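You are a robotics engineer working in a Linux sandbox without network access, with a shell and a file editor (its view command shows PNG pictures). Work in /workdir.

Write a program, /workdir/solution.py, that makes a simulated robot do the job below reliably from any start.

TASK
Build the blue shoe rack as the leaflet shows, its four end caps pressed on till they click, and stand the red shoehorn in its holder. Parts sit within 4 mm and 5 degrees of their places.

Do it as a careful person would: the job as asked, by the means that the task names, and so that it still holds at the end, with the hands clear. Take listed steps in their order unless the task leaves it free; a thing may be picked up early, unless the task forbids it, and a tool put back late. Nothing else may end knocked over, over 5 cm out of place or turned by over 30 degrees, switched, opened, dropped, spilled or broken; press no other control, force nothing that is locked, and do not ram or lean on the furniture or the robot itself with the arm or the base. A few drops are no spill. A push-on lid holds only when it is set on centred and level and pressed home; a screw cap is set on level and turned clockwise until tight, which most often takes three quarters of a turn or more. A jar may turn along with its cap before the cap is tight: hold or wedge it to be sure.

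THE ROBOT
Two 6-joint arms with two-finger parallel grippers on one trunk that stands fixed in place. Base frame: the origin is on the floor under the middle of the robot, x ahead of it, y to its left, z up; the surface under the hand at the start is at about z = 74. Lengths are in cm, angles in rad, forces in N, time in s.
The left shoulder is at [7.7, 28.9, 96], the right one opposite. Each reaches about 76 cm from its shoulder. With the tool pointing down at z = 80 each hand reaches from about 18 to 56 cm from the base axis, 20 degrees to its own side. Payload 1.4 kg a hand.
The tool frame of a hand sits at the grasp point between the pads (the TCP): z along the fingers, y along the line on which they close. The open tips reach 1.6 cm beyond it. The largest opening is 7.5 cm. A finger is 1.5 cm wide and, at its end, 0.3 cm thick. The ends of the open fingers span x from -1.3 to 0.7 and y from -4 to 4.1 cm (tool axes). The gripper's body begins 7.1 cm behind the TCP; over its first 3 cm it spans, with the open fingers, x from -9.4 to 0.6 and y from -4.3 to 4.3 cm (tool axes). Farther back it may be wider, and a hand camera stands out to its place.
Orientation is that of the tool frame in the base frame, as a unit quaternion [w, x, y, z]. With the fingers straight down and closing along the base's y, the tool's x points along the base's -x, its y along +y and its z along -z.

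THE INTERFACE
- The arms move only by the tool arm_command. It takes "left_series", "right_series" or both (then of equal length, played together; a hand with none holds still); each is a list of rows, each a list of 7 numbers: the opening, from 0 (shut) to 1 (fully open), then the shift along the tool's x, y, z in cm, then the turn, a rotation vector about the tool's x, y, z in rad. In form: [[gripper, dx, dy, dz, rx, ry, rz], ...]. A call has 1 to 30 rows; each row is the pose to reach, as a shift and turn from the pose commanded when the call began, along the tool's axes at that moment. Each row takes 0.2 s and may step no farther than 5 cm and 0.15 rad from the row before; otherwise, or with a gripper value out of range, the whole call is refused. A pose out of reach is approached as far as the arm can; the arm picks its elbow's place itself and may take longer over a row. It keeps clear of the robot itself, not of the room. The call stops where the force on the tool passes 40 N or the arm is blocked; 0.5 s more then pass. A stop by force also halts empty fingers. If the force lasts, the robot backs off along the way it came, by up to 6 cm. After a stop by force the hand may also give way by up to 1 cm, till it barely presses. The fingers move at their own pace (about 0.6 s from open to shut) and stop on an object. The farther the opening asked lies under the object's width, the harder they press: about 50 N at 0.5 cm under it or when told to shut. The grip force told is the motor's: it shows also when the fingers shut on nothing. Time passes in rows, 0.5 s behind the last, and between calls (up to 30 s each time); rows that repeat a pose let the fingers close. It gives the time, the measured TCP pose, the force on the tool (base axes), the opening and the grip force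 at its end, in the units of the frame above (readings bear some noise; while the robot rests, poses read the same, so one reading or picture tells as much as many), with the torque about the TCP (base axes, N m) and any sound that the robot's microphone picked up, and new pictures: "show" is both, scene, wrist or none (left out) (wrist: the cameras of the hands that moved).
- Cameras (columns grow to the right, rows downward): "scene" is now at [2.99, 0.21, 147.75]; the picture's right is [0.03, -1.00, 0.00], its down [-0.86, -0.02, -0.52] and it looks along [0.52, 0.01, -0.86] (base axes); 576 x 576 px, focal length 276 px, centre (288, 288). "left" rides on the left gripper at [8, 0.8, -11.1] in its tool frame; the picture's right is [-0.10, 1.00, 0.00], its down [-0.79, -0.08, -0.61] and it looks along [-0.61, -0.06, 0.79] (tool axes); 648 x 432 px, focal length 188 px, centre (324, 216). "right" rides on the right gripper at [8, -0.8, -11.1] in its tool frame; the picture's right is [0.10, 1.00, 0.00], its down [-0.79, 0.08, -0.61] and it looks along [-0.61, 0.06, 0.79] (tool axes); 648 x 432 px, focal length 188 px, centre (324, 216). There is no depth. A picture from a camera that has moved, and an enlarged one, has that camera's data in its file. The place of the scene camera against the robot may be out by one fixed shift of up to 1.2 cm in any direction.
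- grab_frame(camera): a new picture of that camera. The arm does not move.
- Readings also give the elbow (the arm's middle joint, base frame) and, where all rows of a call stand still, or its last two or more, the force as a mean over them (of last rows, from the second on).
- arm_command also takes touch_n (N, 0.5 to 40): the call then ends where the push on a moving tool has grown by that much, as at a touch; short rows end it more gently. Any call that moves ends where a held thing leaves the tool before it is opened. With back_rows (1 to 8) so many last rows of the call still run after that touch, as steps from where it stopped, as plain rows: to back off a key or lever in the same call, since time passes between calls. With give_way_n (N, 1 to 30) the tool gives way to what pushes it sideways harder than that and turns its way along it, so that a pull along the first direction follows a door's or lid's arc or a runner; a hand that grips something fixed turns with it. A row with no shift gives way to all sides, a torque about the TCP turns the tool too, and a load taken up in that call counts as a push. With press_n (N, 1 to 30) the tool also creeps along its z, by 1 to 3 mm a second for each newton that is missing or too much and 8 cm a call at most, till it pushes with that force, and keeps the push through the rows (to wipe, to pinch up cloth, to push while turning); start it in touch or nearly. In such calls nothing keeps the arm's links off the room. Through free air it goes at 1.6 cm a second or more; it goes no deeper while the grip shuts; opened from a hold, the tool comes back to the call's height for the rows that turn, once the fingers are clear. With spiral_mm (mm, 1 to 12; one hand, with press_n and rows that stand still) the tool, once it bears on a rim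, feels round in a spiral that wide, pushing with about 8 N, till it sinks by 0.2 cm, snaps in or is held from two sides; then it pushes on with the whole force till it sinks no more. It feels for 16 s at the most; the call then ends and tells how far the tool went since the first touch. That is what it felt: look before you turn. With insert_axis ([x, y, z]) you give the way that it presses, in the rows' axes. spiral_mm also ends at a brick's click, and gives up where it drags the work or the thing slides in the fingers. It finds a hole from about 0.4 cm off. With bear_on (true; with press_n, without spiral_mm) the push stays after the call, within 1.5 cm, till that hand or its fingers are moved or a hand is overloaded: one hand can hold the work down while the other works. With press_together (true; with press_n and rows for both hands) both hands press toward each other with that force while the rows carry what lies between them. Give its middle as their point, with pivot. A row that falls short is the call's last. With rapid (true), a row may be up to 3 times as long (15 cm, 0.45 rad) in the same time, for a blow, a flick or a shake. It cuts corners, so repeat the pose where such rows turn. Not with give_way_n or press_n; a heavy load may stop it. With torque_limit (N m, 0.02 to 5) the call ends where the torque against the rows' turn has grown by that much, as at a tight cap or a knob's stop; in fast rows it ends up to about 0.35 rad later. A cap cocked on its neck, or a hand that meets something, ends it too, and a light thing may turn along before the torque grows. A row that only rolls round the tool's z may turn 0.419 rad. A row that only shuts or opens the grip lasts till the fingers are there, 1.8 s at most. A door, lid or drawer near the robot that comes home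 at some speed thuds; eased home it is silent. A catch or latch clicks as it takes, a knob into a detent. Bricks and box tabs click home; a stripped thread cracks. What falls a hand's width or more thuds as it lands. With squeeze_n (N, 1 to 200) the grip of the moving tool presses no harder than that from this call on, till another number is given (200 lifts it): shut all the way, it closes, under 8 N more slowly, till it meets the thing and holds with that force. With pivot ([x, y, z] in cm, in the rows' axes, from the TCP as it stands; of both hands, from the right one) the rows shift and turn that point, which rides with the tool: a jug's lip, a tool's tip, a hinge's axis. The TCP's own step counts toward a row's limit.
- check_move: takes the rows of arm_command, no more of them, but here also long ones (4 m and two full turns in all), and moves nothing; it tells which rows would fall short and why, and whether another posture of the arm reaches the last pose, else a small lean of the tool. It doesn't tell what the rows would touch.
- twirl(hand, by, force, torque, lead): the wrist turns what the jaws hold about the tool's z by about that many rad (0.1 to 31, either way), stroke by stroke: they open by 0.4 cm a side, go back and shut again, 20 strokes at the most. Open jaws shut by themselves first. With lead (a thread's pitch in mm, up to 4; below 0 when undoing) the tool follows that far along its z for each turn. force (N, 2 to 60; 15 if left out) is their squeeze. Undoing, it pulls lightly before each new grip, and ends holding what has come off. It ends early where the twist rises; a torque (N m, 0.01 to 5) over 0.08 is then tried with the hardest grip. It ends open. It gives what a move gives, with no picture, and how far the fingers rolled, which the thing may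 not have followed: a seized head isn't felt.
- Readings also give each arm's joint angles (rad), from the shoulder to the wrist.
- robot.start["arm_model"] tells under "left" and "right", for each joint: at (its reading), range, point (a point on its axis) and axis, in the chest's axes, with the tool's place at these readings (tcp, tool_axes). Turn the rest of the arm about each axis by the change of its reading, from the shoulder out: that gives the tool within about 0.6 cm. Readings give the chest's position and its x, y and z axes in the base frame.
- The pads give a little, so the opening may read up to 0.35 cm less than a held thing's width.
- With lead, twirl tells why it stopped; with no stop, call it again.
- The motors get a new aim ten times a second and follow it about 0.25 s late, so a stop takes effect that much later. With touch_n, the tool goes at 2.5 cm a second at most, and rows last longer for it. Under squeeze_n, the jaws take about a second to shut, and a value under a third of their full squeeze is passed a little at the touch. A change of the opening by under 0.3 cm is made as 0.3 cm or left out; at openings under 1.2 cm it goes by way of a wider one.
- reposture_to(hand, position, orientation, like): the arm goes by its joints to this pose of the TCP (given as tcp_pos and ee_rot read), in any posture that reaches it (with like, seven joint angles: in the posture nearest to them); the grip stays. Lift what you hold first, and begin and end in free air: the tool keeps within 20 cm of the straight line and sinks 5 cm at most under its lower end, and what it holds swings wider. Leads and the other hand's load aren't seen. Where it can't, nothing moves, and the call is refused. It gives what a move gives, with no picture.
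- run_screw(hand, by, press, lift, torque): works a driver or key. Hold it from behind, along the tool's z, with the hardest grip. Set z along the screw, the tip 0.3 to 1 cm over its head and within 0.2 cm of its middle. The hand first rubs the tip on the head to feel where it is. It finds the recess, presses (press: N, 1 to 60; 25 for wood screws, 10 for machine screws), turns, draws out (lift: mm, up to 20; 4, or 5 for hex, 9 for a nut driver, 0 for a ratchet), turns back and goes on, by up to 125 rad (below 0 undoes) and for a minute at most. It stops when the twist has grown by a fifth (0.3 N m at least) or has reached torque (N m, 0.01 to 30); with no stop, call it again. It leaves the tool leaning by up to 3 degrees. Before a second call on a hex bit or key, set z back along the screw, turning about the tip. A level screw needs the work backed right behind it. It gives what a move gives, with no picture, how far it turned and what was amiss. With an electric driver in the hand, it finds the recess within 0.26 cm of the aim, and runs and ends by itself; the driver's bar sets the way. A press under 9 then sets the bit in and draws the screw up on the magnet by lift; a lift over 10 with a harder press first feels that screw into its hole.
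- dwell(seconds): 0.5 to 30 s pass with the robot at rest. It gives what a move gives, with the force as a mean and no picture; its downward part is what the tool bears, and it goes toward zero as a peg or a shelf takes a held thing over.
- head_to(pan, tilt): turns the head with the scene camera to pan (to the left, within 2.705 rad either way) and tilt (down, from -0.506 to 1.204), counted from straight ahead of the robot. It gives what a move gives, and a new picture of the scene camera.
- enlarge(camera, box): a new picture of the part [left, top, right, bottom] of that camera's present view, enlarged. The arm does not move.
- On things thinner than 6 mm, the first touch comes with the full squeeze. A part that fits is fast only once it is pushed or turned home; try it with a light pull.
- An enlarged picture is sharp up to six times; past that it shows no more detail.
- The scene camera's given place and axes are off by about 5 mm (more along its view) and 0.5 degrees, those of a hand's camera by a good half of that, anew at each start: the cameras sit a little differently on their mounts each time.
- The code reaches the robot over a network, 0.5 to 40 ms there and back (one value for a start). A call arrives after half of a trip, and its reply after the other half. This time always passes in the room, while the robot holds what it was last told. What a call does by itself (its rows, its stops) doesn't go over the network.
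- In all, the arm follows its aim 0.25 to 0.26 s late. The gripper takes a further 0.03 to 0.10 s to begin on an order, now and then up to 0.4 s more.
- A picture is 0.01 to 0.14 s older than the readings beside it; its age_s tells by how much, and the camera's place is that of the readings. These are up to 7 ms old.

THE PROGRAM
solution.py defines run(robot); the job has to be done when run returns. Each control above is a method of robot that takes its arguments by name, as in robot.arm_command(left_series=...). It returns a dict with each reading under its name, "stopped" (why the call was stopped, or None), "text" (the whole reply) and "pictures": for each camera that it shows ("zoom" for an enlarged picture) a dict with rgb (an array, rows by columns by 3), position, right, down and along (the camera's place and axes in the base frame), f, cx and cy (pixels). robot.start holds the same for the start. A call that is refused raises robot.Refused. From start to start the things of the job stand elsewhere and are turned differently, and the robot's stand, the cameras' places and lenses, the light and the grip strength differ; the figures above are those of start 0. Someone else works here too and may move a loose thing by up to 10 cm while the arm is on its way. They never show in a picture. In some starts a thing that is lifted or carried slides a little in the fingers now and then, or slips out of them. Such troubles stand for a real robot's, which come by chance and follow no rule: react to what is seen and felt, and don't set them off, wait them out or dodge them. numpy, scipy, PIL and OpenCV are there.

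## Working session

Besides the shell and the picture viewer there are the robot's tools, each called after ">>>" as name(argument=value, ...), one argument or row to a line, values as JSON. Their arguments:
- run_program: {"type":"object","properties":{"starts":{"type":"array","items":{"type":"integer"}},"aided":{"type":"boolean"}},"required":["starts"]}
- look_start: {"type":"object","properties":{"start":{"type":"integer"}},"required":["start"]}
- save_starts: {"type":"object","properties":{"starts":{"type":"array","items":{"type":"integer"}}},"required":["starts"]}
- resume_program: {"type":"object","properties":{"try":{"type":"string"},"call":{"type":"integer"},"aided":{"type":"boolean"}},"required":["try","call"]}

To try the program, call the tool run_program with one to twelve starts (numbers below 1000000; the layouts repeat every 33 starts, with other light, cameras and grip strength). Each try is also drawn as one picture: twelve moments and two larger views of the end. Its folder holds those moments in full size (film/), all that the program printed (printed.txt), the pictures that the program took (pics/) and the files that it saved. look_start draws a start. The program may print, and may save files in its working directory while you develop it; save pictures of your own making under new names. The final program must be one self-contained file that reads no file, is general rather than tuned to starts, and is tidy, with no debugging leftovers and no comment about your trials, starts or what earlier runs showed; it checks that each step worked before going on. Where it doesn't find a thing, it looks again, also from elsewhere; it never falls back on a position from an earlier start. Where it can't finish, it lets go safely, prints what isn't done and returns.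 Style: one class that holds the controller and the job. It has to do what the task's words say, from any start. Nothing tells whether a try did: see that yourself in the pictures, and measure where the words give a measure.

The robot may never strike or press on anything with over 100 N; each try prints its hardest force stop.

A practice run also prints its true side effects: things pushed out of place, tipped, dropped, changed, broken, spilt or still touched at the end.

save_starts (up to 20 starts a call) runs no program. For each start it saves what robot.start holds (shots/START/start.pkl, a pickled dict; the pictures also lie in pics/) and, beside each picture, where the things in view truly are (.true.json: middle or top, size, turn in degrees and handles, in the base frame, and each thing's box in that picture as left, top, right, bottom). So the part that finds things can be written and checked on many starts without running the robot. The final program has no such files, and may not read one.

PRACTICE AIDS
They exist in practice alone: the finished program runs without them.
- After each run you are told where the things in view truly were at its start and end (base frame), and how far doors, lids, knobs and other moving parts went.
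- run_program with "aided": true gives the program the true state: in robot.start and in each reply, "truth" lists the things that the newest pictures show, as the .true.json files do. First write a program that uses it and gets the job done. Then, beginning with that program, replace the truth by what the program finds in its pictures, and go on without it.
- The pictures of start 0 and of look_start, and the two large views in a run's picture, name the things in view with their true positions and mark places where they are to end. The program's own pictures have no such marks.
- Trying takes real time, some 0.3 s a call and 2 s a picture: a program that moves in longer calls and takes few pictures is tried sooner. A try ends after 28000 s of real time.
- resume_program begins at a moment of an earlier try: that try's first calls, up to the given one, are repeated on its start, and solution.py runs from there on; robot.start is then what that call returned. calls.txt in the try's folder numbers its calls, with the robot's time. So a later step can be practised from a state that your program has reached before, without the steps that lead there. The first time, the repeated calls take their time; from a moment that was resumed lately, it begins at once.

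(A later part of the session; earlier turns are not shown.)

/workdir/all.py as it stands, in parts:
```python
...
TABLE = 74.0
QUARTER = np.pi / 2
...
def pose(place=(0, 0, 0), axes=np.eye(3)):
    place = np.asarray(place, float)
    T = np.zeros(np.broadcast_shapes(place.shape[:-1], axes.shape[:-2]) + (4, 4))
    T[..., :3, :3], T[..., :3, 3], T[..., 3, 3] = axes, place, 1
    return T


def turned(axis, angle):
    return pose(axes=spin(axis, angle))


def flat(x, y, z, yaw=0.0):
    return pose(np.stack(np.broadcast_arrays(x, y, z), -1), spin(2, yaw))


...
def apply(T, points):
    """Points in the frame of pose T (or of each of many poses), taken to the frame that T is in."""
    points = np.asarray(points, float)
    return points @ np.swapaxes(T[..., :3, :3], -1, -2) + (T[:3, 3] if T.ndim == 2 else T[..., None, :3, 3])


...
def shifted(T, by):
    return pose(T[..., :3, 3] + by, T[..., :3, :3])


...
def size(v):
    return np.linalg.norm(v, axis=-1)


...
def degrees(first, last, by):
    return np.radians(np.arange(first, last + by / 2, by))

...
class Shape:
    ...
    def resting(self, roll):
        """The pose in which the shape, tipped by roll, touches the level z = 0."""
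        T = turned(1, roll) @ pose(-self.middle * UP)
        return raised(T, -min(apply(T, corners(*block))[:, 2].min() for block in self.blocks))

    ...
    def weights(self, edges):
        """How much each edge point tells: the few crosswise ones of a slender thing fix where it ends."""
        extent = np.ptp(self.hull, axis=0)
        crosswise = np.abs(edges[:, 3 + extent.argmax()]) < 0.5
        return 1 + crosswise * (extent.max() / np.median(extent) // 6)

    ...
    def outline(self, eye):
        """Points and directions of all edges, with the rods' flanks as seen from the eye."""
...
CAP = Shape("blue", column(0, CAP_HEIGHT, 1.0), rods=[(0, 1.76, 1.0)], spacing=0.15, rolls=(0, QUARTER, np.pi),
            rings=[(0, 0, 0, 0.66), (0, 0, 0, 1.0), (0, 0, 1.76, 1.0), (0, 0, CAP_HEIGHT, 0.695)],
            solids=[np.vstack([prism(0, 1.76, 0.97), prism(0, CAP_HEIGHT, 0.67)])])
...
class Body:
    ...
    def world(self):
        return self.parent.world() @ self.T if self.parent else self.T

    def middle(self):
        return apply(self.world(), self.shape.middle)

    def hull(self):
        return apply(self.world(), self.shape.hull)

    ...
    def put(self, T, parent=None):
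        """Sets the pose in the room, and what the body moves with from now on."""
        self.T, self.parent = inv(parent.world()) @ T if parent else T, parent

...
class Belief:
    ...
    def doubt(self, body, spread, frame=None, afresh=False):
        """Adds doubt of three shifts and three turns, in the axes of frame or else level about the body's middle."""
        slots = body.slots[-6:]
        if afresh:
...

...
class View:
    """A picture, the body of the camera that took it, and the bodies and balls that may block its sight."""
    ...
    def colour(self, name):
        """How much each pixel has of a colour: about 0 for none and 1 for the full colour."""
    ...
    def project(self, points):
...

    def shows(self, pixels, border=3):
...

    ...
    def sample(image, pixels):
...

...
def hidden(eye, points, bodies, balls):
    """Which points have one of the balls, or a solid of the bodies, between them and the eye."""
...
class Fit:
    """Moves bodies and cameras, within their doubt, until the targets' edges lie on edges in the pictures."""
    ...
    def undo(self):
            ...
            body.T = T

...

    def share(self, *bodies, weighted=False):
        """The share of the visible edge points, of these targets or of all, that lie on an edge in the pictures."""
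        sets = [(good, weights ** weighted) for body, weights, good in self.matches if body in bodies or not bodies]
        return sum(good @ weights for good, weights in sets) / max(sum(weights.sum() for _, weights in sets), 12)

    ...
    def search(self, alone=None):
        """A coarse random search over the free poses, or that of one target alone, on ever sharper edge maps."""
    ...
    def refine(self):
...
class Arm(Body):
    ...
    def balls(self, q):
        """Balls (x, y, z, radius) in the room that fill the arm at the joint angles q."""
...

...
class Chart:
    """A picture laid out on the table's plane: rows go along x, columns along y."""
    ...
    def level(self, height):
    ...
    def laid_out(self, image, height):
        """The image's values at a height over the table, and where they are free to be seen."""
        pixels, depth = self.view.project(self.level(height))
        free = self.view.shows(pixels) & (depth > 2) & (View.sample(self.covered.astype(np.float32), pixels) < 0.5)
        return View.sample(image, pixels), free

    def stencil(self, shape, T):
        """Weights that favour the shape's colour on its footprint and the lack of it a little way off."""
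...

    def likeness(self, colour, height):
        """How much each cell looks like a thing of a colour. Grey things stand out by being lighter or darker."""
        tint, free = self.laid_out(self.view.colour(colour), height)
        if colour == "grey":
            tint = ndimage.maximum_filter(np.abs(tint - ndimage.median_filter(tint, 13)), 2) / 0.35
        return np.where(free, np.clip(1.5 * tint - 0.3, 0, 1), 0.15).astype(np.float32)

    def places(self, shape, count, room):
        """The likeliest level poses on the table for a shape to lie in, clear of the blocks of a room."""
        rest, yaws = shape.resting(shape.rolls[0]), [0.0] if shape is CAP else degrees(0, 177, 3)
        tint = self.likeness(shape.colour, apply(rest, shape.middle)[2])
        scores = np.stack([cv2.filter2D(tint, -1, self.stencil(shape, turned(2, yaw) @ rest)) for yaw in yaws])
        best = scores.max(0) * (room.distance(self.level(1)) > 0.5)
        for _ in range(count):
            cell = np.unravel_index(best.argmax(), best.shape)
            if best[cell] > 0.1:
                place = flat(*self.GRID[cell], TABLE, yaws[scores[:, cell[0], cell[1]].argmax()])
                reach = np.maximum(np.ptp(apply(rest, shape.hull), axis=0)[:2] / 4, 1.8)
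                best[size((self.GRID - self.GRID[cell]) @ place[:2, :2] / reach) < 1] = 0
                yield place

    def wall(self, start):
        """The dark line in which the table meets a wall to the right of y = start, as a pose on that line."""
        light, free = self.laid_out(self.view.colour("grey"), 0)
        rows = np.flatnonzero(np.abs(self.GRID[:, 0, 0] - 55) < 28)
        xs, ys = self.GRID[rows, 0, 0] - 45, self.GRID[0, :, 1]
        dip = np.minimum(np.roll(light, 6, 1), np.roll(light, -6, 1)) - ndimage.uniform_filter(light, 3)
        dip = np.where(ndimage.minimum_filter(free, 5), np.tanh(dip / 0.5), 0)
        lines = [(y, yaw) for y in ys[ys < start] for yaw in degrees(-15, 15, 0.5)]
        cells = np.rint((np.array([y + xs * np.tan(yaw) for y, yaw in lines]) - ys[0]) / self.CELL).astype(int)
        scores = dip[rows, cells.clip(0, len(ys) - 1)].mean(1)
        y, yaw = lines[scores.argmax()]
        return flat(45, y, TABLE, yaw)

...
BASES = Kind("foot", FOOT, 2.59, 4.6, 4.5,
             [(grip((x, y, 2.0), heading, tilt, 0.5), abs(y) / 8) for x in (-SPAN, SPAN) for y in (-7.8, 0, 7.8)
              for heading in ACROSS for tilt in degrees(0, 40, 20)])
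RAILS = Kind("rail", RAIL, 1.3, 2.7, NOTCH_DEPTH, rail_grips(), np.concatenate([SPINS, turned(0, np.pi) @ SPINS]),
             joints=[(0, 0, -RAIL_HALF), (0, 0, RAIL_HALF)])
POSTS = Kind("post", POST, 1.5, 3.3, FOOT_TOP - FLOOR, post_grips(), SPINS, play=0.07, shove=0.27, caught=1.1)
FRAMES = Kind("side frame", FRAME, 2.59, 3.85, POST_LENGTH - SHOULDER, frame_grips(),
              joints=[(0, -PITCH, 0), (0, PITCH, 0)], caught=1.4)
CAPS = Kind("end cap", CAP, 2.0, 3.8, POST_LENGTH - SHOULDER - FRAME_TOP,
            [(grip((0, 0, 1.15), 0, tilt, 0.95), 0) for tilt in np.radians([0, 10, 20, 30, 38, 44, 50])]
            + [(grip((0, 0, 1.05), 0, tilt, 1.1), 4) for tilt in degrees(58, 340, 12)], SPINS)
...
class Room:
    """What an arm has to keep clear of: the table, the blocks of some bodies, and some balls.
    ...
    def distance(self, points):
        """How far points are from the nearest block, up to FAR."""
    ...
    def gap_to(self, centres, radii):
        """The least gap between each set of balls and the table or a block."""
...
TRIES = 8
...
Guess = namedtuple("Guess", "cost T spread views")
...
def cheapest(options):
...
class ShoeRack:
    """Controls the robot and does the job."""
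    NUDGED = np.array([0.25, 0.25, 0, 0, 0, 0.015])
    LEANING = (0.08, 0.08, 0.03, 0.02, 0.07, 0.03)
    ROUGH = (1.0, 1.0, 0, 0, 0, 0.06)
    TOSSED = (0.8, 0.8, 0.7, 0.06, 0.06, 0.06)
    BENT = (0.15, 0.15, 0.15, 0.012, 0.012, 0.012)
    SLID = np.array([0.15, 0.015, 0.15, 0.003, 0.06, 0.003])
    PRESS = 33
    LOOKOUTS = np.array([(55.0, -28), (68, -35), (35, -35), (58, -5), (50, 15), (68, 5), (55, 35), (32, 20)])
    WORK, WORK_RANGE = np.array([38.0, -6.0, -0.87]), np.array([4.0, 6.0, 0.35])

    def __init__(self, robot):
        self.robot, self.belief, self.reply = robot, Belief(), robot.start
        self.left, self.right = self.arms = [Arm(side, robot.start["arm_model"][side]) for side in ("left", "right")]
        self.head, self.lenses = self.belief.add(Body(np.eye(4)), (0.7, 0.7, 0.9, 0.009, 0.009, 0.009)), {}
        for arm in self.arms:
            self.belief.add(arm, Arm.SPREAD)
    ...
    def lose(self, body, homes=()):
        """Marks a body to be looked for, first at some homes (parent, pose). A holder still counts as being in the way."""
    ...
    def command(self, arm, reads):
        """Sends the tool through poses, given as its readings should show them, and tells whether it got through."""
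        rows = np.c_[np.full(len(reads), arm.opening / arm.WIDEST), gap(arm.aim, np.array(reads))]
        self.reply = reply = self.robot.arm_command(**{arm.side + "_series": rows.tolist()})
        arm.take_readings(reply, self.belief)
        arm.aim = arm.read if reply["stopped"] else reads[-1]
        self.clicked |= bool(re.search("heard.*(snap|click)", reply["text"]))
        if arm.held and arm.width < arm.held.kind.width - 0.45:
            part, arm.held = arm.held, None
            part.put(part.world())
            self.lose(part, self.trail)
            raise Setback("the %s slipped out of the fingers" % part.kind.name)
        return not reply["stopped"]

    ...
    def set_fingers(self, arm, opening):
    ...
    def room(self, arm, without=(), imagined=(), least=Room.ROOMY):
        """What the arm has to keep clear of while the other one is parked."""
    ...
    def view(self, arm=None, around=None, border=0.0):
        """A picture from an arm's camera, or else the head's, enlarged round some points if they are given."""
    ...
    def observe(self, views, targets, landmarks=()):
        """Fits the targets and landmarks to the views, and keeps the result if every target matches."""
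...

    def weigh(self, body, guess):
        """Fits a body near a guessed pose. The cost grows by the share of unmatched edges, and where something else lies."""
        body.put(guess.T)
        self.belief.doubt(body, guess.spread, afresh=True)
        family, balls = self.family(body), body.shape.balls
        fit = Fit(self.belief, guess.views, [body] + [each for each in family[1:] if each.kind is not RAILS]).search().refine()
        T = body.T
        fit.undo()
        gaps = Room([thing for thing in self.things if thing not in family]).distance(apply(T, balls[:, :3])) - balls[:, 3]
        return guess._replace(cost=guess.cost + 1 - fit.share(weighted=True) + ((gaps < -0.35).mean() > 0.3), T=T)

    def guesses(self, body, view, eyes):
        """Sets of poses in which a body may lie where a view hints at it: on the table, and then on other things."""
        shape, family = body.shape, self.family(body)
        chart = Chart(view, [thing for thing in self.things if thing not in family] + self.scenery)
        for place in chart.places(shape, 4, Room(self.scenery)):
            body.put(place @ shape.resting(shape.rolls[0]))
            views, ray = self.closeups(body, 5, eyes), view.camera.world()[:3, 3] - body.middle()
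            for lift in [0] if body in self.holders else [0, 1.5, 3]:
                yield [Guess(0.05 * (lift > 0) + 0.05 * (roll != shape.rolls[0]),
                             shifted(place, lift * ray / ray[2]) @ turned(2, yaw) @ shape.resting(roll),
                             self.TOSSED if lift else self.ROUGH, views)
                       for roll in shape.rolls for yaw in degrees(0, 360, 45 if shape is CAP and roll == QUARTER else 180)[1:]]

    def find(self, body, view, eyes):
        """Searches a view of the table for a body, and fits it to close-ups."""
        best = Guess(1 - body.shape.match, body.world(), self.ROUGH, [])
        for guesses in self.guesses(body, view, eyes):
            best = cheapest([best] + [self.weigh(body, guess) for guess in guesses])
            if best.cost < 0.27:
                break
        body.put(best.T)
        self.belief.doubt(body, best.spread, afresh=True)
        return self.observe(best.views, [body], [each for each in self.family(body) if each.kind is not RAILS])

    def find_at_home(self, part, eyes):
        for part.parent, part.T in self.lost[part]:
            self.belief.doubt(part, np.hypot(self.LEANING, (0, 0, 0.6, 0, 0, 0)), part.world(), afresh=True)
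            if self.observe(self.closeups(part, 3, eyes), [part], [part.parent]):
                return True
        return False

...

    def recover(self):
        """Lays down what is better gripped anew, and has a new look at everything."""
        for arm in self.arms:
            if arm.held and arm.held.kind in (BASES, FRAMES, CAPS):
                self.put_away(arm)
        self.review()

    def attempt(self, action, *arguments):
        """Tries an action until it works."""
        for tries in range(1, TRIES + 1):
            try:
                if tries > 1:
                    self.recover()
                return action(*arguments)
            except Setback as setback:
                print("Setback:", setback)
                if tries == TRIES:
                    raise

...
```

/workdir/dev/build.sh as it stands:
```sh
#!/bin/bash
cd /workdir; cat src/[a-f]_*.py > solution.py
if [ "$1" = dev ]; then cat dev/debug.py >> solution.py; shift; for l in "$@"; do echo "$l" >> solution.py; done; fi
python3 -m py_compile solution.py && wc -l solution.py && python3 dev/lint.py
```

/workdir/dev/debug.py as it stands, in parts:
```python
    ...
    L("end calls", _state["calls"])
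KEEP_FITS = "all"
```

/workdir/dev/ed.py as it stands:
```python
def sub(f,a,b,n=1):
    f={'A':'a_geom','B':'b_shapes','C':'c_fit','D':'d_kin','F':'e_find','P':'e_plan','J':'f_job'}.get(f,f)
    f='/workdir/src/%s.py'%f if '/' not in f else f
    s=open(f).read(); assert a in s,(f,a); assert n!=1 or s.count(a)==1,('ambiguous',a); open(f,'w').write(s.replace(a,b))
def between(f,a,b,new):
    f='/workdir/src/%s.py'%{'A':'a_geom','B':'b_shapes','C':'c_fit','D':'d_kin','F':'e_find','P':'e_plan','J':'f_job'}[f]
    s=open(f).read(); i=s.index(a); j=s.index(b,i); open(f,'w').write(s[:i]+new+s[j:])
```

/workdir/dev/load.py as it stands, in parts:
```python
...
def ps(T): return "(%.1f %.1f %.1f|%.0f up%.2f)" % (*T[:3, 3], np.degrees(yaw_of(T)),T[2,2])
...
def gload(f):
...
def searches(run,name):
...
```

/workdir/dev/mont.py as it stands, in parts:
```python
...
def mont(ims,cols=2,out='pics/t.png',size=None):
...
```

```bash
cd /workdir; sed -n 100,172p src/e_plan.py; cat dev/load.py; cat dev/g3.py; ls runs | tail -20
```

```text
BACK_OFF = pose((0, 0, -5.0))


class Room:
    """What an arm has to keep clear of: the table, the blocks of some bodies, and some balls.

    least holds the smallest allowed margin of the joints, gap at the fingers and gap round the arm.
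    """
    FAR, ROOMY, TIGHT = 8.0, (0.05, 0.08, 0.5), (0.0, -0.2, -0.2)
    rng = np.random.default_rng(0)

    def __init__(self, bodies, balls=(), least=ROOMY):
        self.least = least
        self.blocks = [(body.world() @ pose(block.mean(0)), (block[1] - block[0]) / 2)
                       for body in bodies for block in body.shape.blocks]
        self.blocks += [(pose(ball[:3]), np.full(3, 0.9 * ball[3])) for ball in balls]

    def distance(self, points):
        """How far points are from the nearest block, up to FAR."""
        cloud = points.reshape(-1, 3).T.astype(np.float32, order="C")
        best = np.full(cloud.shape[1], self.FAR ** 2, np.float32)
        low, high = cloud.min(1, initial=1e3) - self.FAR, cloud.max(1, initial=-1e3) + self.FAR
        for T, half in self.blocks:
            extent = np.abs(T[:3, :3]) @ half
            if (T[:3, 3] + extent > low).all() and (T[:3, 3] - extent < high).all():
                back = inv(T).astype(np.float32)
                outside = np.abs(back[:3, :3] @ cloud + back[:3, 3:]) - half.astype(np.float32)[:, None]
                best = np.minimum(best, np.square(np.maximum(outside, 0)).sum(0))
        return np.sqrt(best).reshape(points.shape[:-1])

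    def gap_to(self, centres, radii):
        """The least gap between each set of balls and the table or a block."""
        return (np.minimum(self.distance(centres), centres[..., 2] - TABLE) - radii).min(-1)

    def clearance(self, arm, q, hand):
        """The least gap round the arm, with the balls hand in its tool's frame, for each set of joint angles."""
        return np.minimum(self.gap_to(*arm.body_balls(q)) - 0.5, self.gap_to(apply(arm.forward(q), hand[:, :3]), hand[:, 3]))

    def strain(self, arm, tools, opening):
        """A cost for each tool pose that grows near the joints' limits and near things, and is infinite at them."""
        costs = np.full(tools.shape[:-2], np.inf)
        near = (tools[..., 2, 2] < -0.3) & (arm.inverse(tools)[1] > -0.25)
        margin = arm.inverse(arm.read_pose(tools[near]))[1]
        near[near] = margin > self.least[0]
        fingers = arm.finger_balls(opening)
        slack = np.stack([margin[margin > self.least[0]], self.gap_to(apply(tools[near], fingers[:, :3]), fingers[:, 3]),
                          self.gap_to(*arm.body_balls(arm.inverse(tools[near])[0]))], -1)
        slack = (slack - self.least) / (np.array([0.35, 0.6, 3.0]) - self.least)
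        costs[near] = np.where(slack.min(1) > 0, 3 * np.square(1 - slack.clip(0, 1)).sum(1), np.inf)
        return costs

    def station(self, arm, kind, tools, opening):
        """The cost of taking or leaving a part with each tool pose: open fingers back off, shut ones rise."""
        costs = self.strain(arm, tools, opening)
        for legs, width in ((tools @ BACK_OFF, opening), (raised(tools, kind.rise), kind.width), (tools, kind.width),
                            (tools @ pose(BACK_OFF[:3, 3] / 2), opening), (raised(tools, kind.rise / 2), kind.width)):
            alive = np.isfinite(costs)
            costs[alive] = np.maximum(costs[alive], self.strain(arm, legs[alive], width))
        return costs + 3 * (1 + tools[..., 2, 2]) + 6 * tools[..., 2, 1] ** 2

    def stances(self, arm, kind, T, opening, wanted=slice(None)):
        """For each wanted grip on a part at T, the least cost over the part's turns and the tool's pose for it."""
        tools = T @ kind.turns[:, None] @ kind.grips
        costs = np.full(tools.shape[:2], np.inf)
        costs[:, wanted] = self.station(arm, kind, tools[:, wanted], opening)
        return costs.min(0), tools[costs.argmin(0), np.arange(len(kind.grips))]

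    def path(self, arm, start, goal, hand, berth):
        """Joint angles between which straight moves lead from start to goal, giving everything a berth, or None."""
        ends = np.array([start, goal])
        gaps = self.clearance(arm, ends, hand)

        def free(q):
from vis import *
import types
_m=types.ModuleType('<run_path>'); _m.__dict__.update(globals()); _m._shared=lambda n: globals()[n]; sys.modules['<run_path>']=_m
def load(run,n):
    d=pickle.load(open('%s/o%03d.pkl'%(sorted(glob.glob('/workdir/runs/%s*'%run))[0],n),'rb'))
    d['views']=[View(dict(p,rgb=cv2.imdecode(p['rgb'],1)),c,s,b) for p,c,s,b in d['views']]
    return d
import zlib
def ck(run,n):
    job=ShoeRack.__new__(ShoeRack); job.__dict__.update(pickle.loads(zlib.decompress(open('%s/ck%04d.pkl'%(sorted(glob.glob('/workdir/runs/%s*'%run))[0],n),'rb').read()))); return job
def old(run,n):
    job=ck(run,n)
    if not hasattr(job,'lost'):
        job.lost,job.trail,job.holders,job.eyes={},[],(job.foot,job.tray,job.stand),[None,*job.arms]
        job.lenses={None:job.lenses['scene'],job.left:job.lenses['left'],job.right:job.lenses['right']}
    return job
def tl(T): return "(%.1f %.1f %.1f|h%.0f t%.0f l%.0f)" % (*T[:3, 3], np.degrees(np.arctan2(-T[0, 1], T[1, 1])), np.degrees(np.arccos(-T[2, 2].clip(-1, 1))), np.degrees(np.arcsin(T[2, 1])))
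def ps(T): return "(%.1f %.1f %.1f|%.0f up%.2f)" % (*T[:3, 3], np.degrees(yaw_of(T)),T[2,2])
def pl(a): return "none" if not a.arm else "%.1f %s %s -> %s"%(a.cost,a.arm.side,tl(a.part.world()@a.grip),ps(a.goal))
def gload(f):
    d=pickle.load(open(f,'rb')); job=ShoeRack.__new__(ShoeRack); job.__dict__.update(d['job']); d['job']=job
    d['views']=[View(dict(p,rgb=cv2.imdecode(p['rgb'],1)),c,s,b) for p,c,s,b in d['views']]
    return d
def searches(run,name):
    for d in sorted(glob.glob('/workdir/runs/%s'%run)):
        last=None
        for l in open(d+'/log.txt'):
            if 'search g' in l: last=l.split()[-1]
            elif ' find '+name in l: yield '%s/%s.pkl'%(d,last)
from load import *
cases=[(1,'RAIL',(55.4,33.5,76.8,-9)),(4,'RAIL',(50,38.5,76.8,10)),(13,'RAIL',(51.9,40,76.6,-5)),(16,'RAIL',(51.4,19.5,74.7,-4)),(16,'POST',(45.8,-32,77.2,-12))]
def ridge(self,colour,height):
    tint,free=self.laid_out(self.view.colour(colour),height)
    if MODE=='top': t=ndimage.white_tophat(tint,4)/.3
    elif MODE=='both': t=np.minimum(ndimage.maximum_filter(ndimage.white_tophat(tint,4),3),ndimage.maximum_filter(ndimage.black_tophat(tint,5),3))/.3
    elif MODE=='topmax': t=ndimage.maximum_filter(ndimage.white_tophat(tint,4)*free,3)/.3; free=ndimage.maximum_filter(free,3)
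    return np.where(free,np.clip(1.5*t-.3,0,1),.15).astype(np.float32)
Chart.likeness=ridge
ims=[]
for s,name,t in cases:
  for f in list(searches('022_start%d'%s,name))[:1]:
    d=gload(f); job=d['job']; v=d['views'][0]
    off=job.foot.middle()-np.array([x['centre'] for x in d['truth'] if 'foot' in x['name']][0]); p=np.array(t[:3])+off
    eye=v.camera.world()[:3,3]; p=p+(eye-p)*(74.7-p[2])/(eye-p)[2]
    for MODE in ('top','both','topmax'):
        ch=Chart(v,job.things+job.scenery)
        class R:
            def distance(s,x): return Room(job.scenery).distance(x)-1.5
        out=[]
        for k,P in enumerate(ch.places(d['body'].shape,12,R())):
            e=apply(inv(P),p)[:2]; a=(np.degrees(yaw_of(P))-t[3]+90)%180-90
            if abs(e[1])<2 and abs(e[0])<8: out.append('#%d %.1f %.1f %.0f'%(k,*e,a))
        print(s,name,MODE,out)
        ims.append(np.dstack([(ch.likeness('grey',.7)*255).astype(np.uint8)[::-1,::-1]]*3))
mont(ims,3)
020_start7
020_start9
021_start0
021_start1
021_start11
021_start13
021_start14
021_start15
021_start16
021_start17
021_start18
021_start3
021_start5
021_start7
022_start1
022_start13
022_start16
022_start19
022_start4
022_start8
```

```bash
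cd /workdir; grep -E "find|guesses|search|scan|overlook|review" runs/022_start1/log.txt | head -60 | sed -E 's/ +/ /g' | cut -c1-150
```

```text
 17 scan None c9
 17 guesses FOOT (55.6 -6.8 74.0|-90) 1 0.04 0.08
 17 search g001
 17 find FOOT(55.3 -6.3 74.0|-89) => True
 17 guesses TRAY (53.6 27.2 74.0|-9) 1 0.19 0.19
 17 search g002
 17 find TRAY(53.3 27.3 74.0|172) => True
 17 guesses STAND (52.8 -45.6 74.0|-3) 1 0.06 0.17
 17 search g003
 17 find STAND(52.6 -45.5 74.0|-3) => True
 17 scan None c14
 17 guesses FRAME (52.0 -27.2 74.0|-93) 1 0.44 0.08 0.24 0.58 0.47 0.35 0.20 0.34
 17 search g004
 17 find FRAME(51.7 -27.0 74.0|86) => True
 17 guesses FRAME (27.2 -20.0 74.0|-9) 1 0.39 0.02 0.18 0.53 0.43 0.26 0.11 0.31
 17 search g005
 17 find FRAME(27.2 -19.6 74.0|170) => True
 17 guesses CAP (53.2 -38.8 74.0|180) 1 0.07 0.07 0.47 0.71 0.34 0.71 0.70 0.69 0.31 0.65 0.26 0.26
 17 search g006
 17 find CAP(53.3 -38.5 74.0|-180) => True
 17 guesses CAP (49.6 -34.4 74.0|180) 1 0.05 0.05 0.47 0.73 0.33 0.74 0.74 0.67 0.32 0.58 0.27 0.27
 17 search g007
 17 find CAP(49.7 -34.1 74.0|-180) => True
 17 search g008
 17 find CAP(0.0 0.0 0.0|0) => False
 17 overlook left c19
 32 overlook left c22
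 37 overlook right c24
 51 overlook right c29
 56 checkpoint 31 review
 56 review c31
 64 scan None c43
 64 search g009
 64 find CAP(0.0 0.0 0.0|0) => False
 64 scan right c44
 64 search g010
 64 find CAP(0.0 0.0 0.0|0) => False
 64 scan left c45
 64 search g011
 64 find CAP(0.0 0.0 0.0|0) => False
 64 overlook right c46
 72 scan right c48
 72 guesses CAP (51.6 -54.4 74.0|180) 1 0.26 0.26 0.52 0.78 0.50 0.65 0.23 0.79 0.52 0.65 0.44 0.44
 72 search g012
 72 find CAP(51.3 -54.1 75.0|40) => True
 72 guesses CAP (51.6 -54.0 74.0|180) 1 1.26 1.26 1.51 1.79 1.51 1.68 1.19 1.76 1.51 1.63 1.46 1.46
 72 guesses CAP (50.7 -52.9 75.5|180) 1 1.31 1.31 1.58 1.78 1.56 1.81 1.17 1.74 1.55 0.77 1.49 1.49
 72 guesses CAP (49.7 -51.7 77.0|180) 1 0.45 0.45 0.58 0.88 0.70 0.85 0.17 0.87 0.70 0.79 0.60 0.59
 72 search g013
 72 find CAP(49.6 -52.0 78.0|44) => True
 72 checkpoint 51 review
 72 review c51
 82 scan None c64
 82 search g014
 82 find CAP(49.6 -52.0 78.0|44) => False
 82 scan right c71
 82 search g015
 82 find CAP(49.6 -52.0 78.0|44) => False
 82 scan left c72
 82 search g016
```

```bash
cd /workdir/dev; cat vis.py; python3 - <<'E'
from load import *
d=gload('/workdir/runs/022_start1/g012.pkl')
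ims=[np.clip(v.rgb*1.3,0,255).astype(np.uint8) for v in d['views']]
d2=gload('/workdir/runs/022_start1/g009.pkl')
ims+=[np.clip(v.rgb*1.3,0,255).astype(np.uint8) for v in d2['views']]
mont(ims,2)
print([(t['name'],t['centre']) for t in d['truth'] if 'cap' in t['name']])
E
grep -n -i "cap" /workdir/runs/021_start1/log.txt | grep -E "find|pick" | head -20 | sed -E 's/ +/ /g' | cut -c1-150
```

```text
import sys,pickle,glob,time,json; sys.path.insert(0,'/workdir/dev')
from mont import mont
exec(compile(''.join(open(f).read() for f in sorted(glob.glob('/workdir/src/[a-z]_*.py'))),'all.py','exec'))
open('/workdir/all.py','w').write(''.join(open(f).read() for f in sorted(glob.glob('/workdir/src/[a-z]_*.py'))))
np.set_printoptions(precision=3, suppress=True, linewidth=170)
def camT(p): return pose(p['position'],Rotation.from_matrix(np.stack([p['right'],p['down'],p['along']],1)).as_matrix())
def handT(r,h):
    q=r[h+'_ee_rot']; return pose(r[h+'_tcp_pos'],Rotation.from_quat([*q[1:],q[0]]).as_matrix())
def draw(view,targets,k=1,gain=1.4):
    im=np.clip(view.rgb*gain,0,255).astype(np.uint8); im=cv2.resize(im,None,fx=k,fy=k,interpolation=cv2.INTER_CUBIC)
    F=Fit.__new__(Fit); F.views,F.targets=[view],targets
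    for v,b,e in F.visible_edges():
        px=view.project(apply(b.world(),e[:,:3]))[0]
        for u in (px+.5)*k-.5: cv2.circle(im,(int(u[0]*16),int(u[1]*16)),10,(255,255,0),-1,cv2.LINE_AA,4)
    return im
def deg(g): return np.r_[g[:3],np.degrees(g[3:])]
[]
19: 17 find CAP(53.5 -38.8 74.0|0) None => True
21: 17 find CAP(49.9 -34.4 74.0|-0) None => True
22: 17 find CAP(0.0 0.0 0.0|0) None => False
316: 664 find CAP(47.1 -55.6 74.0|0) None => True
317: 664 find CAP(0.0 0.0 0.0|0) None => False
398: 856 find CAP(0.0 0.0 0.0|0) None => False
401: 856 pick Plan(3.7 right CAP@(53.1 -39.4 76.0|h75 t30 l0) ->(38.0 10.7 92.5|-54)) c537
436: 938 pick Plan(4.2 right CAP@(49.2 -34.5 76.0|h-0 t30 l0) ->(54.0 -11.3 92.4|-54)) c584
470:1016 pick Plan(5.8 right CAP@(47.3 -55.1 75.9|h-105 t38 l0) ->(22.1 -0.9 92.4|-54)) c629
505:1117 find CAP(0.0 0.0 0.0|0) right => False
508:1120 find CAP(0.0 0.0 0.0|0) right => False
514:1135 find CAP(56.4 54.0 74.0|0) left => False
519:1148 find CAP(51.5 -54.3 74.0|-0) right => True
520:1148 pick Plan(2.8 right CAP@(51.3 -54.3 76.1|h-0 t10 l0) ->(38.0 -22.8 92.4|-54)) c691
```

View /workdir/pics/t.png

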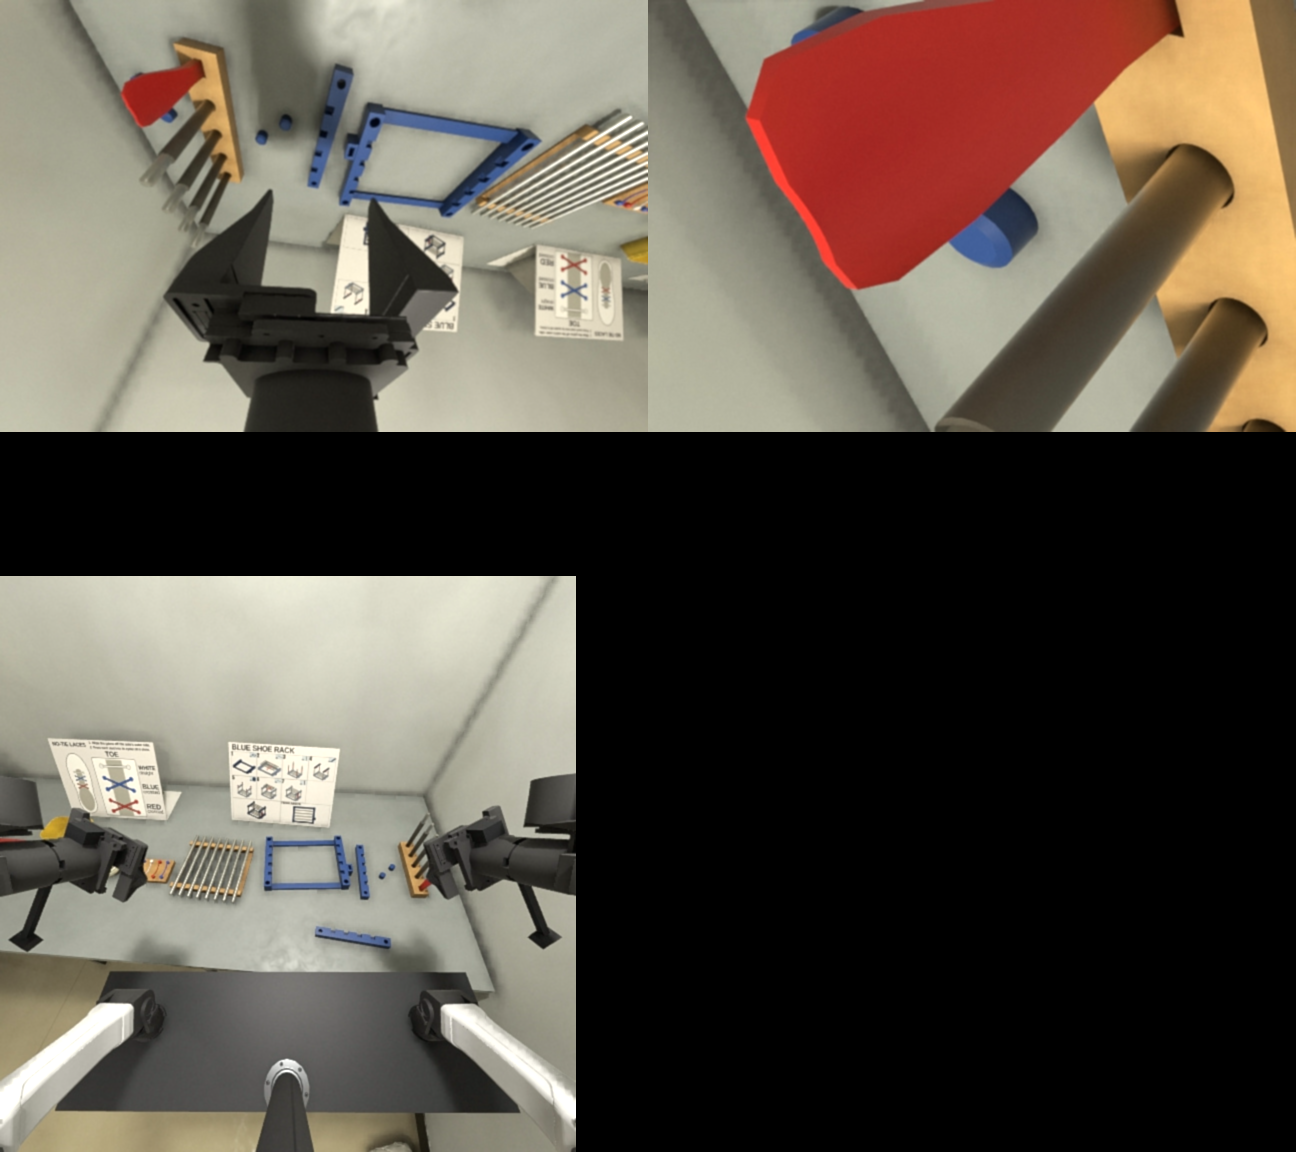

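```bash
cd /workdir/runs; for d in 0[012]*; do [ -f $d/log.txt ] || continue; python3 - $d <<'E'
import sys,re
d=sys.argv[1]; picks=[]; out=[]
for l in open(d+'/log.txt'):
    m=re.search(r' pick (Plan\(\S+ \S+ )?(\w+)',l)
    if m: picks.append(m.group(2)[:2])
    if 'FORCED' in l: break
    if 'left the tool' in l: out.append((len(picks),picks[-1] if picks else None,l.split()[0]))
if out or len(picks)>12: print(d,len(picks),out,' '.join(picks[:out[-1][0]]) if out else '')
E
done
```

```text
019_start1 15 [(3, 'RA', '17')] FO RA RA
019_start4 21 [] 
019_start6 24 [] 
019_start8 23 [] 
020_start0 15 [] 
020_start1 14 [] 
020_start10 14 [(12, 'FR', '758')] FR FO FO RA RA RA RA PO PO PO PO FR
020_start12 14 [] 
020_start17 17 [] 
020_start19 14 [(3, 'RA', '167')] FO RA RA
020_start5 16 [(14, 'FR', '804')] FR FR FO RA RA RA RA CA PO PO PO PO FR FR
020_start9 13 [] 
021_start0 22 [] 
021_start1 22 [] 
021_start13 23 [] 
021_start14 23 [] 
021_start15 22 [] 
021_start16 23 [] 
021_start17 22 [] 
021_start18 22 [] 
021_start3 13 [(10, 'FR', '631')] RA RA RA RA PO PO PO PO FR FR
021_start5 23 [] 
021_start7 22 [] 
```

```bash
cd /workdir/dev; python3 - <<'E'
from ed import *
between('F','    def likeness(','    def wall(','''    def likeness(self, colour, height):
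        """How much each cell looks like a thing of a colour. A grey rod has a light streak beside a dark one."""
        tint, free = self.laid_out(self.view.colour(colour), height)
        if colour == "grey":
            streaks = ndimage.white_tophat(tint, 4), ndimage.black_tophat(tint, 5)
            tint = np.minimum(*(ndimage.maximum_filter(streak, 3) for streak in streaks)) / 0.3
        return np.where(free, np.clip(1.5 * tint - 0.3, 0, 1), 0.15).astype(np.float32)

    def places(self, shape, count, room):
        """The likeliest level poses on the table for a shape to lie in, clear of the blocks of a room."""
        rest, yaws = shape.resting(shape.rolls[0]), [0.0] if shape is CAP else degrees(0, 177, 3)
        tint = self.likeness(shape.colour, apply(rest, shape.middle)[2])
        scores = np.stack([cv2.filter2D(tint, -1, self.stencil(shape, turned(2, yaw) @ rest)) for yaw in yaws])
        berth, least = (2.0, 0.1) if shape.colour == "grey" else (0.5, 0.17)
        best = scores.max(0) * (room.distance(self.level(1)) > berth)
        for _ in range(count):
            cell = np.unravel_index(best.argmax(), best.shape)
            if best[cell] > least:
                place = flat(*self.GRID[cell], TABLE, yaws[scores[:, cell[0], cell[1]].argmax()])
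                reach = np.maximum(np.ptp(apply(rest, shape.hull), axis=0)[:2] / 2.5, 1.8)
                best[size((self.GRID - self.GRID[cell]) @ place[:2, :2] / reach) < 1] = 0
                yield place

''')
sub('F','''        free = self.view.shows(pixels) & (depth > 2) & (View.sample(self.covered.astype(np.float32), pixels) < 0.5)
        return View.sample(image, pixels), free''','''        free = self.view.shows(pixels) & (depth > 2) & (View.sample(self.covered.astype(np.float32), pixels) < 0.5)
        screened = hidden(self.view.camera.world()[:3, 3], self.level(height).reshape(-1, 3), [], self.view.balls * [1, 1, 1, 0.8])
        return View.sample(image, pixels), free & ~screened.reshape(free.shape)''')
sub('C','''    def share(self, *bodies, weighted=False):
        """The share of the visible edge points, of these targets or of all, that lie on an edge in the pictures."""''','''    def share(self, *bodies, weighted=False, least=12):
        """The share of the visible edge points, of these targets or of all, that lie on an edge in the pictures."""''')
sub('C','for _, weights in sets), 12)','for _, weights in sets), least)')
between('J','    def weigh(','    def find_at_home','''    def weigh(self, body, guess):
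        """Fits a body near a guessed pose. The cost grows by the share of its edges that are unmatched or unduly hidden,
        and where it would lie in another thing or float in the air."""
        shape, family = body.shape, self.family(body)
        body.put(guess.T)
        self.belief.doubt(body, guess.spread, afresh=True)
        self.belief.doubt(body, (0, 0, 2.0 * (shape.colour == "grey"), 0, 0, 0), guess.T)
        fit = Fit(self.belief, guess.views, [body] + [each for each in family[1:] if each.kind is not RAILS]).search().refine()
        T, due = body.T, 0.4 * len(guess.views) * shape.weights(shape.outline(np.full(3, 99.0))).sum()
        fit.undo()
        points, radii = apply(T, shape.balls[:, :3]), shape.balls[:, 3]
        others = Room([thing for thing in self.things if thing not in family])
        absurd = (others.distance(points) - radii < -0.35).mean() > 0.3 or others.gap_to(points, radii) > 0.9
        return guess._replace(cost=guess.cost + 1 - fit.share(weighted=True, least=due + 1) + absurd, T=T)

    def guesses(self, body, view, eyes):
        """Sets of poses in which a body may lie where a view hints at it: on the table, and then on other things."""
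        shape, family = body.shape, self.family(body)
        chart = Chart(view, [thing for thing in self.things if thing not in family] + self.scenery)
        for place in chart.places(shape, 4, Room(self.scenery)):
            body.put(place @ shape.resting(shape.rolls[0]))
            views, ray = self.closeups(body, 5, eyes), view.camera.world()[:3, 3] - body.middle()
            for lift in [0] if body in self.holders else [0, 1.5, 3]:
                yield [Guess(0.05 * (lift > 0) + 0.12 * (abs(roll) != shape.rolls[0]),
                             shifted(place, lift * ray / ray[2]) @ turned(2, yaw) @ shape.resting(roll),
                             self.TOSSED if lift else self.ROUGH, views)
                       for roll in shape.rolls for yaw in degrees(0, 360, 45 if shape is CAP and roll == QUARTER else 180)[1:]]

    def find(self, body, view, eyes):
        """Searches a view of the table for a body, and fits it to close-ups."""
        best = Guess(1 - body.shape.match, body.world(), self.ROUGH, [])
        for guesses in self.guesses(body, view, eyes):
            best = cheapest([best] + [self.weigh(body, guess) for guess in guesses])
            if best.cost < 0.22:
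                break
        body.put(best.T)
        self.belief.doubt(body, best.spread, afresh=True)
        return self.observe(best.views, [body], [each for each in self.family(body) if each.kind is not RAILS])

''')
sub('J','TOSSED = (0.8, 0.8, 0.7, 0.06, 0.06, 0.06)','TOSSED = (0.8, 0.8, 0.7, 0.09, 0.09, 0.06)')
sub('J','[(55.0, -28), (68, -35), (35, -35),','[(55.0, -28), (50, -55), (68, -35), (35, -35),')
sub('J','''        if arm.held and arm.width < arm.held.kind.width - 0.45:
            part, arm.held = arm.held, None
            part.put(part.world())
            self.lose(part, self.trail)
''','''        if arm.held and (arm.width < arm.held.kind.width - 0.45 or "left the tool" in str(reply["stopped"])):
            part, arm.held = arm.held, None
            part.put(part.world())
            self.lose(part, self.trail)
            self.set_fingers(arm, part.kind.opening)
''')
sub('J','''    def recover(self):
        """Lays down what is better gripped anew, and has a new look at everything."""
        for arm in self.arms:
            if arm.held and arm.held.kind in (BASES, FRAMES, CAPS):''','''    def recover(self, failures):
        """Lays down what is better gripped anew, and has a new look at everything."""
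        for arm in self.arms:
            if arm.held and arm.held.kind in (BASES, FRAMES, CAPS, RAILS, POSTS)[:3 if failures < 3 else 5]:''')
sub('J','''        for tries in range(1, TRIES + 1):
            try:
                if tries > 1:
                    self.recover()
                return action(*arguments)
            except Setback as setback:
                print("Setback:", setback)
                if tries == TRIES:
                    raise''','''        for failures in range(TRIES):
            try:
                if failures:
                    self.recover(failures)
                return action(*arguments)
            except Setback as setback:
                print("Setback:", setback)
                if failures == TRIES - 1:
                    raise''')
E
cat > g4.py <<'E'
from load import *
# replay searches offline, using the saved views as close-ups
import collections
for name in sys.argv[2:]:
  for f in searches(sys.argv[1],name):
    d=gload(f); job=d['job']; vs=d['views']; body=d['body']
    if len(vs)<2: continue
    def closeups(b,border,eyes):
        best={}
        for v in vs[1:]:
            px,dep=v.project(b.hull()); s=(v.shows(px)&(dep>2)).mean()-size(px.mean(0)-v.size/2)/1e4
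            if s>0.5 and s>best.get(v.camera,(0,))[0]: best[v.camera]=(s,v)
        return [v for _,v in best.values()]
    job.closeups=closeups; costs=[]
    w=ShoeRack.weigh
    def weigh(b,g):
        r=w(job,b,g); costs.append(r.cost); return r
    job.weigh=weigh
    t=time.time(); r=job.find(body,vs[0],[None]); print(f[14:],name,r,ps(body.world()),body.middle(),len(costs),np.sort(costs)[:3],'%.0fs'%(time.time()-t))
E
nproc; (python3 g4.py '022*' FOOT TRAY STAND > /tmp/a.txt 2>&1 &  python3 g4.py '022*' RAIL POST HORN > /tmp/b.txt 2>&1; wait); cat /tmp/a.txt /tmp/b.txt
```

```text
2
022_start1/g001.pkl FOOT True (55.3 -6.3 74.0|-89 up1.00) [55.339 -7.219 75.83 ] 2 [0.039 0.077] 2s
022_start13/g001.pkl FOOT True (49.5 2.9 74.0|-97 up1.00) [49.34   1.979 75.83 ] 2 [0.044 0.079] 2s
022_start16/g001.pkl FOOT True (37.8 2.8 74.0|85 up1.00) [37.856  3.717 75.83 ] 2 [0.032 0.071] 2s
022_start19/g001.pkl FOOT True (45.9 0.2 74.0|10 up1.00) [46.893  0.359 75.83 ] 2 [0.029 0.094] 2s
022_start4/g001.pkl FOOT True (44.0 7.5 74.0|-95 up1.00) [43.938  6.51  75.83 ] 2 [0.029 0.06 ] 2s
022_start8/g001.pkl FOOT True (56.5 10.2 74.0|-88 up1.00) [56.554  9.197 75.83 ] 2 [0.041 0.077] 2s
022_start1/g002.pkl TRAY True (53.3 27.3 74.0|-8 up1.00) [53.316 27.314 75.042] 2 [0.188 0.189] 2s
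022_start13/g002.pkl TRAY True (49.3 34.2 74.0|179 up1.00) [49.274 34.175 75.043] 2 [0.193 0.193] 2s
022_start16/g002.pkl TRAY True (52.1 37.3 74.0|-178 up1.00) [52.057 37.255 75.042] 2 [0.201 0.205] 2s
022_start19/g002.pkl TRAY True (47.8 32.8 74.0|5 up1.00) [47.773 32.84  75.041] 2 [0.095 0.097] 2s
022_start4/g002.pkl TRAY True (46.6 39.9 74.0|10 up1.00) [46.611 39.884 75.044] 2 [0.096 0.097] 2s
022_start8/g002.pkl TRAY True (48.6 41.8 74.0|176 up1.00) [48.576 41.784 75.042] 2 [0.09  0.091] 1s
022_start1/g003.pkl STAND True (52.6 -45.5 74.0|-3 up1.00) [ 52.598 -45.494  75.485] 2 [0.058 0.17 ] 5s
022_start13/g003.pkl STAND True (47.7 -30.0 74.0|-4 up1.00) [ 47.705 -30.034  75.485] 2 [0.075 0.242] 4s
022_start16/g003.pkl STAND True (60.5 -31.8 74.0|11 up1.00) [ 60.548 -31.829  75.485] 2 [0.086 0.248] 4s
022_start19/g003.pkl STAND True (49.8 -33.6 74.0|5 up1.00) [ 49.801 -33.598  75.483] 2 [0.078 0.227] 4s
022_start4/g003.pkl STAND True (56.4 -25.4 74.0|9 up1.00) [ 56.377 -25.375  75.485] 2 [0.071 0.222] 5s
022_start8/g003.pkl STAND True (64.7 -24.8 74.0|5 up1.00) [ 64.73  -24.789  75.485] 2 [0.072 0.245] 4s
022_start1/g018.pkl RAIL False (52.3 33.0 77.7|171 up0.00) [52.335 32.995 77.65 ] 24 [0.436 0.441 0.474] 7s
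022_start1/g020.pkl RAIL False (60.0 -58.9 77.7|171 up0.00) [ 60.009 -58.89   77.65 ] 24 [1. 1. 1.] 0s
022_start1/g022.pkl RAIL True (53.9 31.8 74.6|-119 up-0.00) [53.927 31.772 74.65 ] 24 [0.354 0.358 0.377] 7s
022_start13/g014.pkl RAIL False (38.9 -49.5 77.7|-0 up0.00) [ 38.879 -49.479  77.65 ] 24 [1. 1. 1.] 1s
022_start13/g015.pkl RAIL False (53.0 -50.8 77.7|171 up0.00) [ 52.951 -50.758  77.65 ] 18 [1.   1.   1.05] 0s
022_start13/g016.pkl RAIL False (46.8 -48.4 74.7|114 up0.00) [ 46.8  -48.4   74.65] 24 [1. 1. 1.] 0s
022_start13/g017.pkl RAIL False (48.8 -49.9 77.7|177 up0.00) [ 48.845 -49.861  77.65 ] 24 [1. 1. 1.] 1s
022_start13/g018.pkl RAIL False (78.9 -19.7 77.7|174 up0.00) [ 78.872 -19.679  77.65 ] 18 [0.903 0.933 0.963] 3s
022_start13/g019.pkl RAIL True (59.2 -35.5 79.2|118 up-0.17) [ 59.249 -35.538  79.2  ] 24 [0.334 0.347 0.391] 4s
022_start16/g010.pkl RAIL False (33.5 -49.5 77.7|6 up0.00) [ 33.464 -49.466  77.65 ] 24 [0.828 0.833 0.839] 4s
022_start16/g011.pkl RAIL False (59.6 -48.5 77.7|6 up0.00) [ 59.625 -48.503  77.65 ] 24 [1.05 1.05 1.05] 3s
022_start16/g012.pkl RAIL True (51.0 20.0 74.3|177 up-0.00) [51.028 19.974 74.26 ] 4 [0.2   0.201 0.232] 4s
022_start4/g010.pkl RAIL False (40.0 -46.0 77.7|6 up0.00) [ 40.036 -46.036  77.65 ] 24 [0.812 1.    1.   ] 4s
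022_start4/g011.pkl RAIL False (54.8 -45.6 77.7|3 up0.00) [ 54.775 -45.623  77.65 ] 24 [0.585 0.732 0.811] 6s
022_start4/g012.pkl RAIL True (48.3 38.2 74.7|7 up0.00) [48.306 38.162 74.65 ] 24 [0.395 0.433 0.446] 6s
022_start16/g013.pkl POST True (54.9 -32.0 79.9|3 up-0.27) [ 45.83  -31.667  77.272] 24 [0.067 0.5   0.56 ] 3s
022_start16/g014.pkl POST True (54.9 -32.0 79.8|1 up-0.28) [ 45.852 -31.736  77.21 ] 6 [0.076 0.74  0.745] 2s
022_start16/g015.pkl POST False (76.5 33.4 77.8|-0 up0.00) [85.936 33.435 77.78 ] 24 [1. 1. 1.] 1s
022_start16/g016.pkl POST True (55.0 -32.1 79.8|1 up-0.28) [ 45.916 -31.81   77.194] 6 [0.169 1.429 1.48 ] 1s
022_start16/g017.pkl POST True (54.9 -32.1 79.9|-4 up-0.28) [ 45.875 -31.761  77.256] 12 [0.145 0.543 0.619] 3s
022_start16/g018.pkl POST False (85.1 -39.5 77.8|174 up0.00) [ 75.738 -38.493  77.78 ] 24 [0.592 0.602 0.623] 3s
022_start16/g019.pkl POST False (54.8 -46.0 77.8|3 up0.00) [ 64.256 -45.523  77.78 ] 24 [0.683 0.698 0.715] 3s
022_start16/g020.pkl POST True (54.9 -32.0 79.8|-8 up-0.28) [ 45.893 -31.729  77.198] 6 [0.154 1.438 1.542] 2s
022_start16/g021.pkl POST False (50.6 -38.9 77.8|117 up0.00) [ 46.368 -30.527  77.78 ] 24 [0.639 0.644 0.724] 6s
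022_start16/g022.pkl POST False (37.8 27.1 74.8|3 up0.00) [47.2  27.6  74.78] 24 [1. 1. 1.] 0s
022_start19/g012.pkl POST False (35.3 -53.0 77.8|3 up0.00) [ 44.666 -52.541  77.78 ] 24 [1. 1. 1.] 0s
022_start19/g013.pkl POST False (70.7 -51.3 77.8|3 up0.00) [ 80.066 -50.808  77.78 ] 24 [1. 1. 1.] 0s
022_start19/g014.pkl POST False (33.6 22.8 77.8|6 up0.00) [42.949 23.823 77.78 ] 24 [0.738 0.761 0.763] 6s
```

```bash
cd /workdir/dev; python3 - <<'E'
from ed import *
sub('J','best = Guess(1 - body.shape.match, body.world(), self.ROUGH, [])','best = Guess(0.3 if body.shape.colour == "grey" else 1 - body.shape.match, body.world(), self.ROUGH, [])')
E
sed -i 's/^KEEP_FITS = "all"/KEEP_FITS = "fail"/' debug.py; cd ..; dev/build.sh dev; df -h /workdir | tail -1; du -sh runs
```

```text
2082 solution.py
unused: [] long lines: []
/dev/vda        252G  8.9G   73G  11% /
7.4G	runs
```

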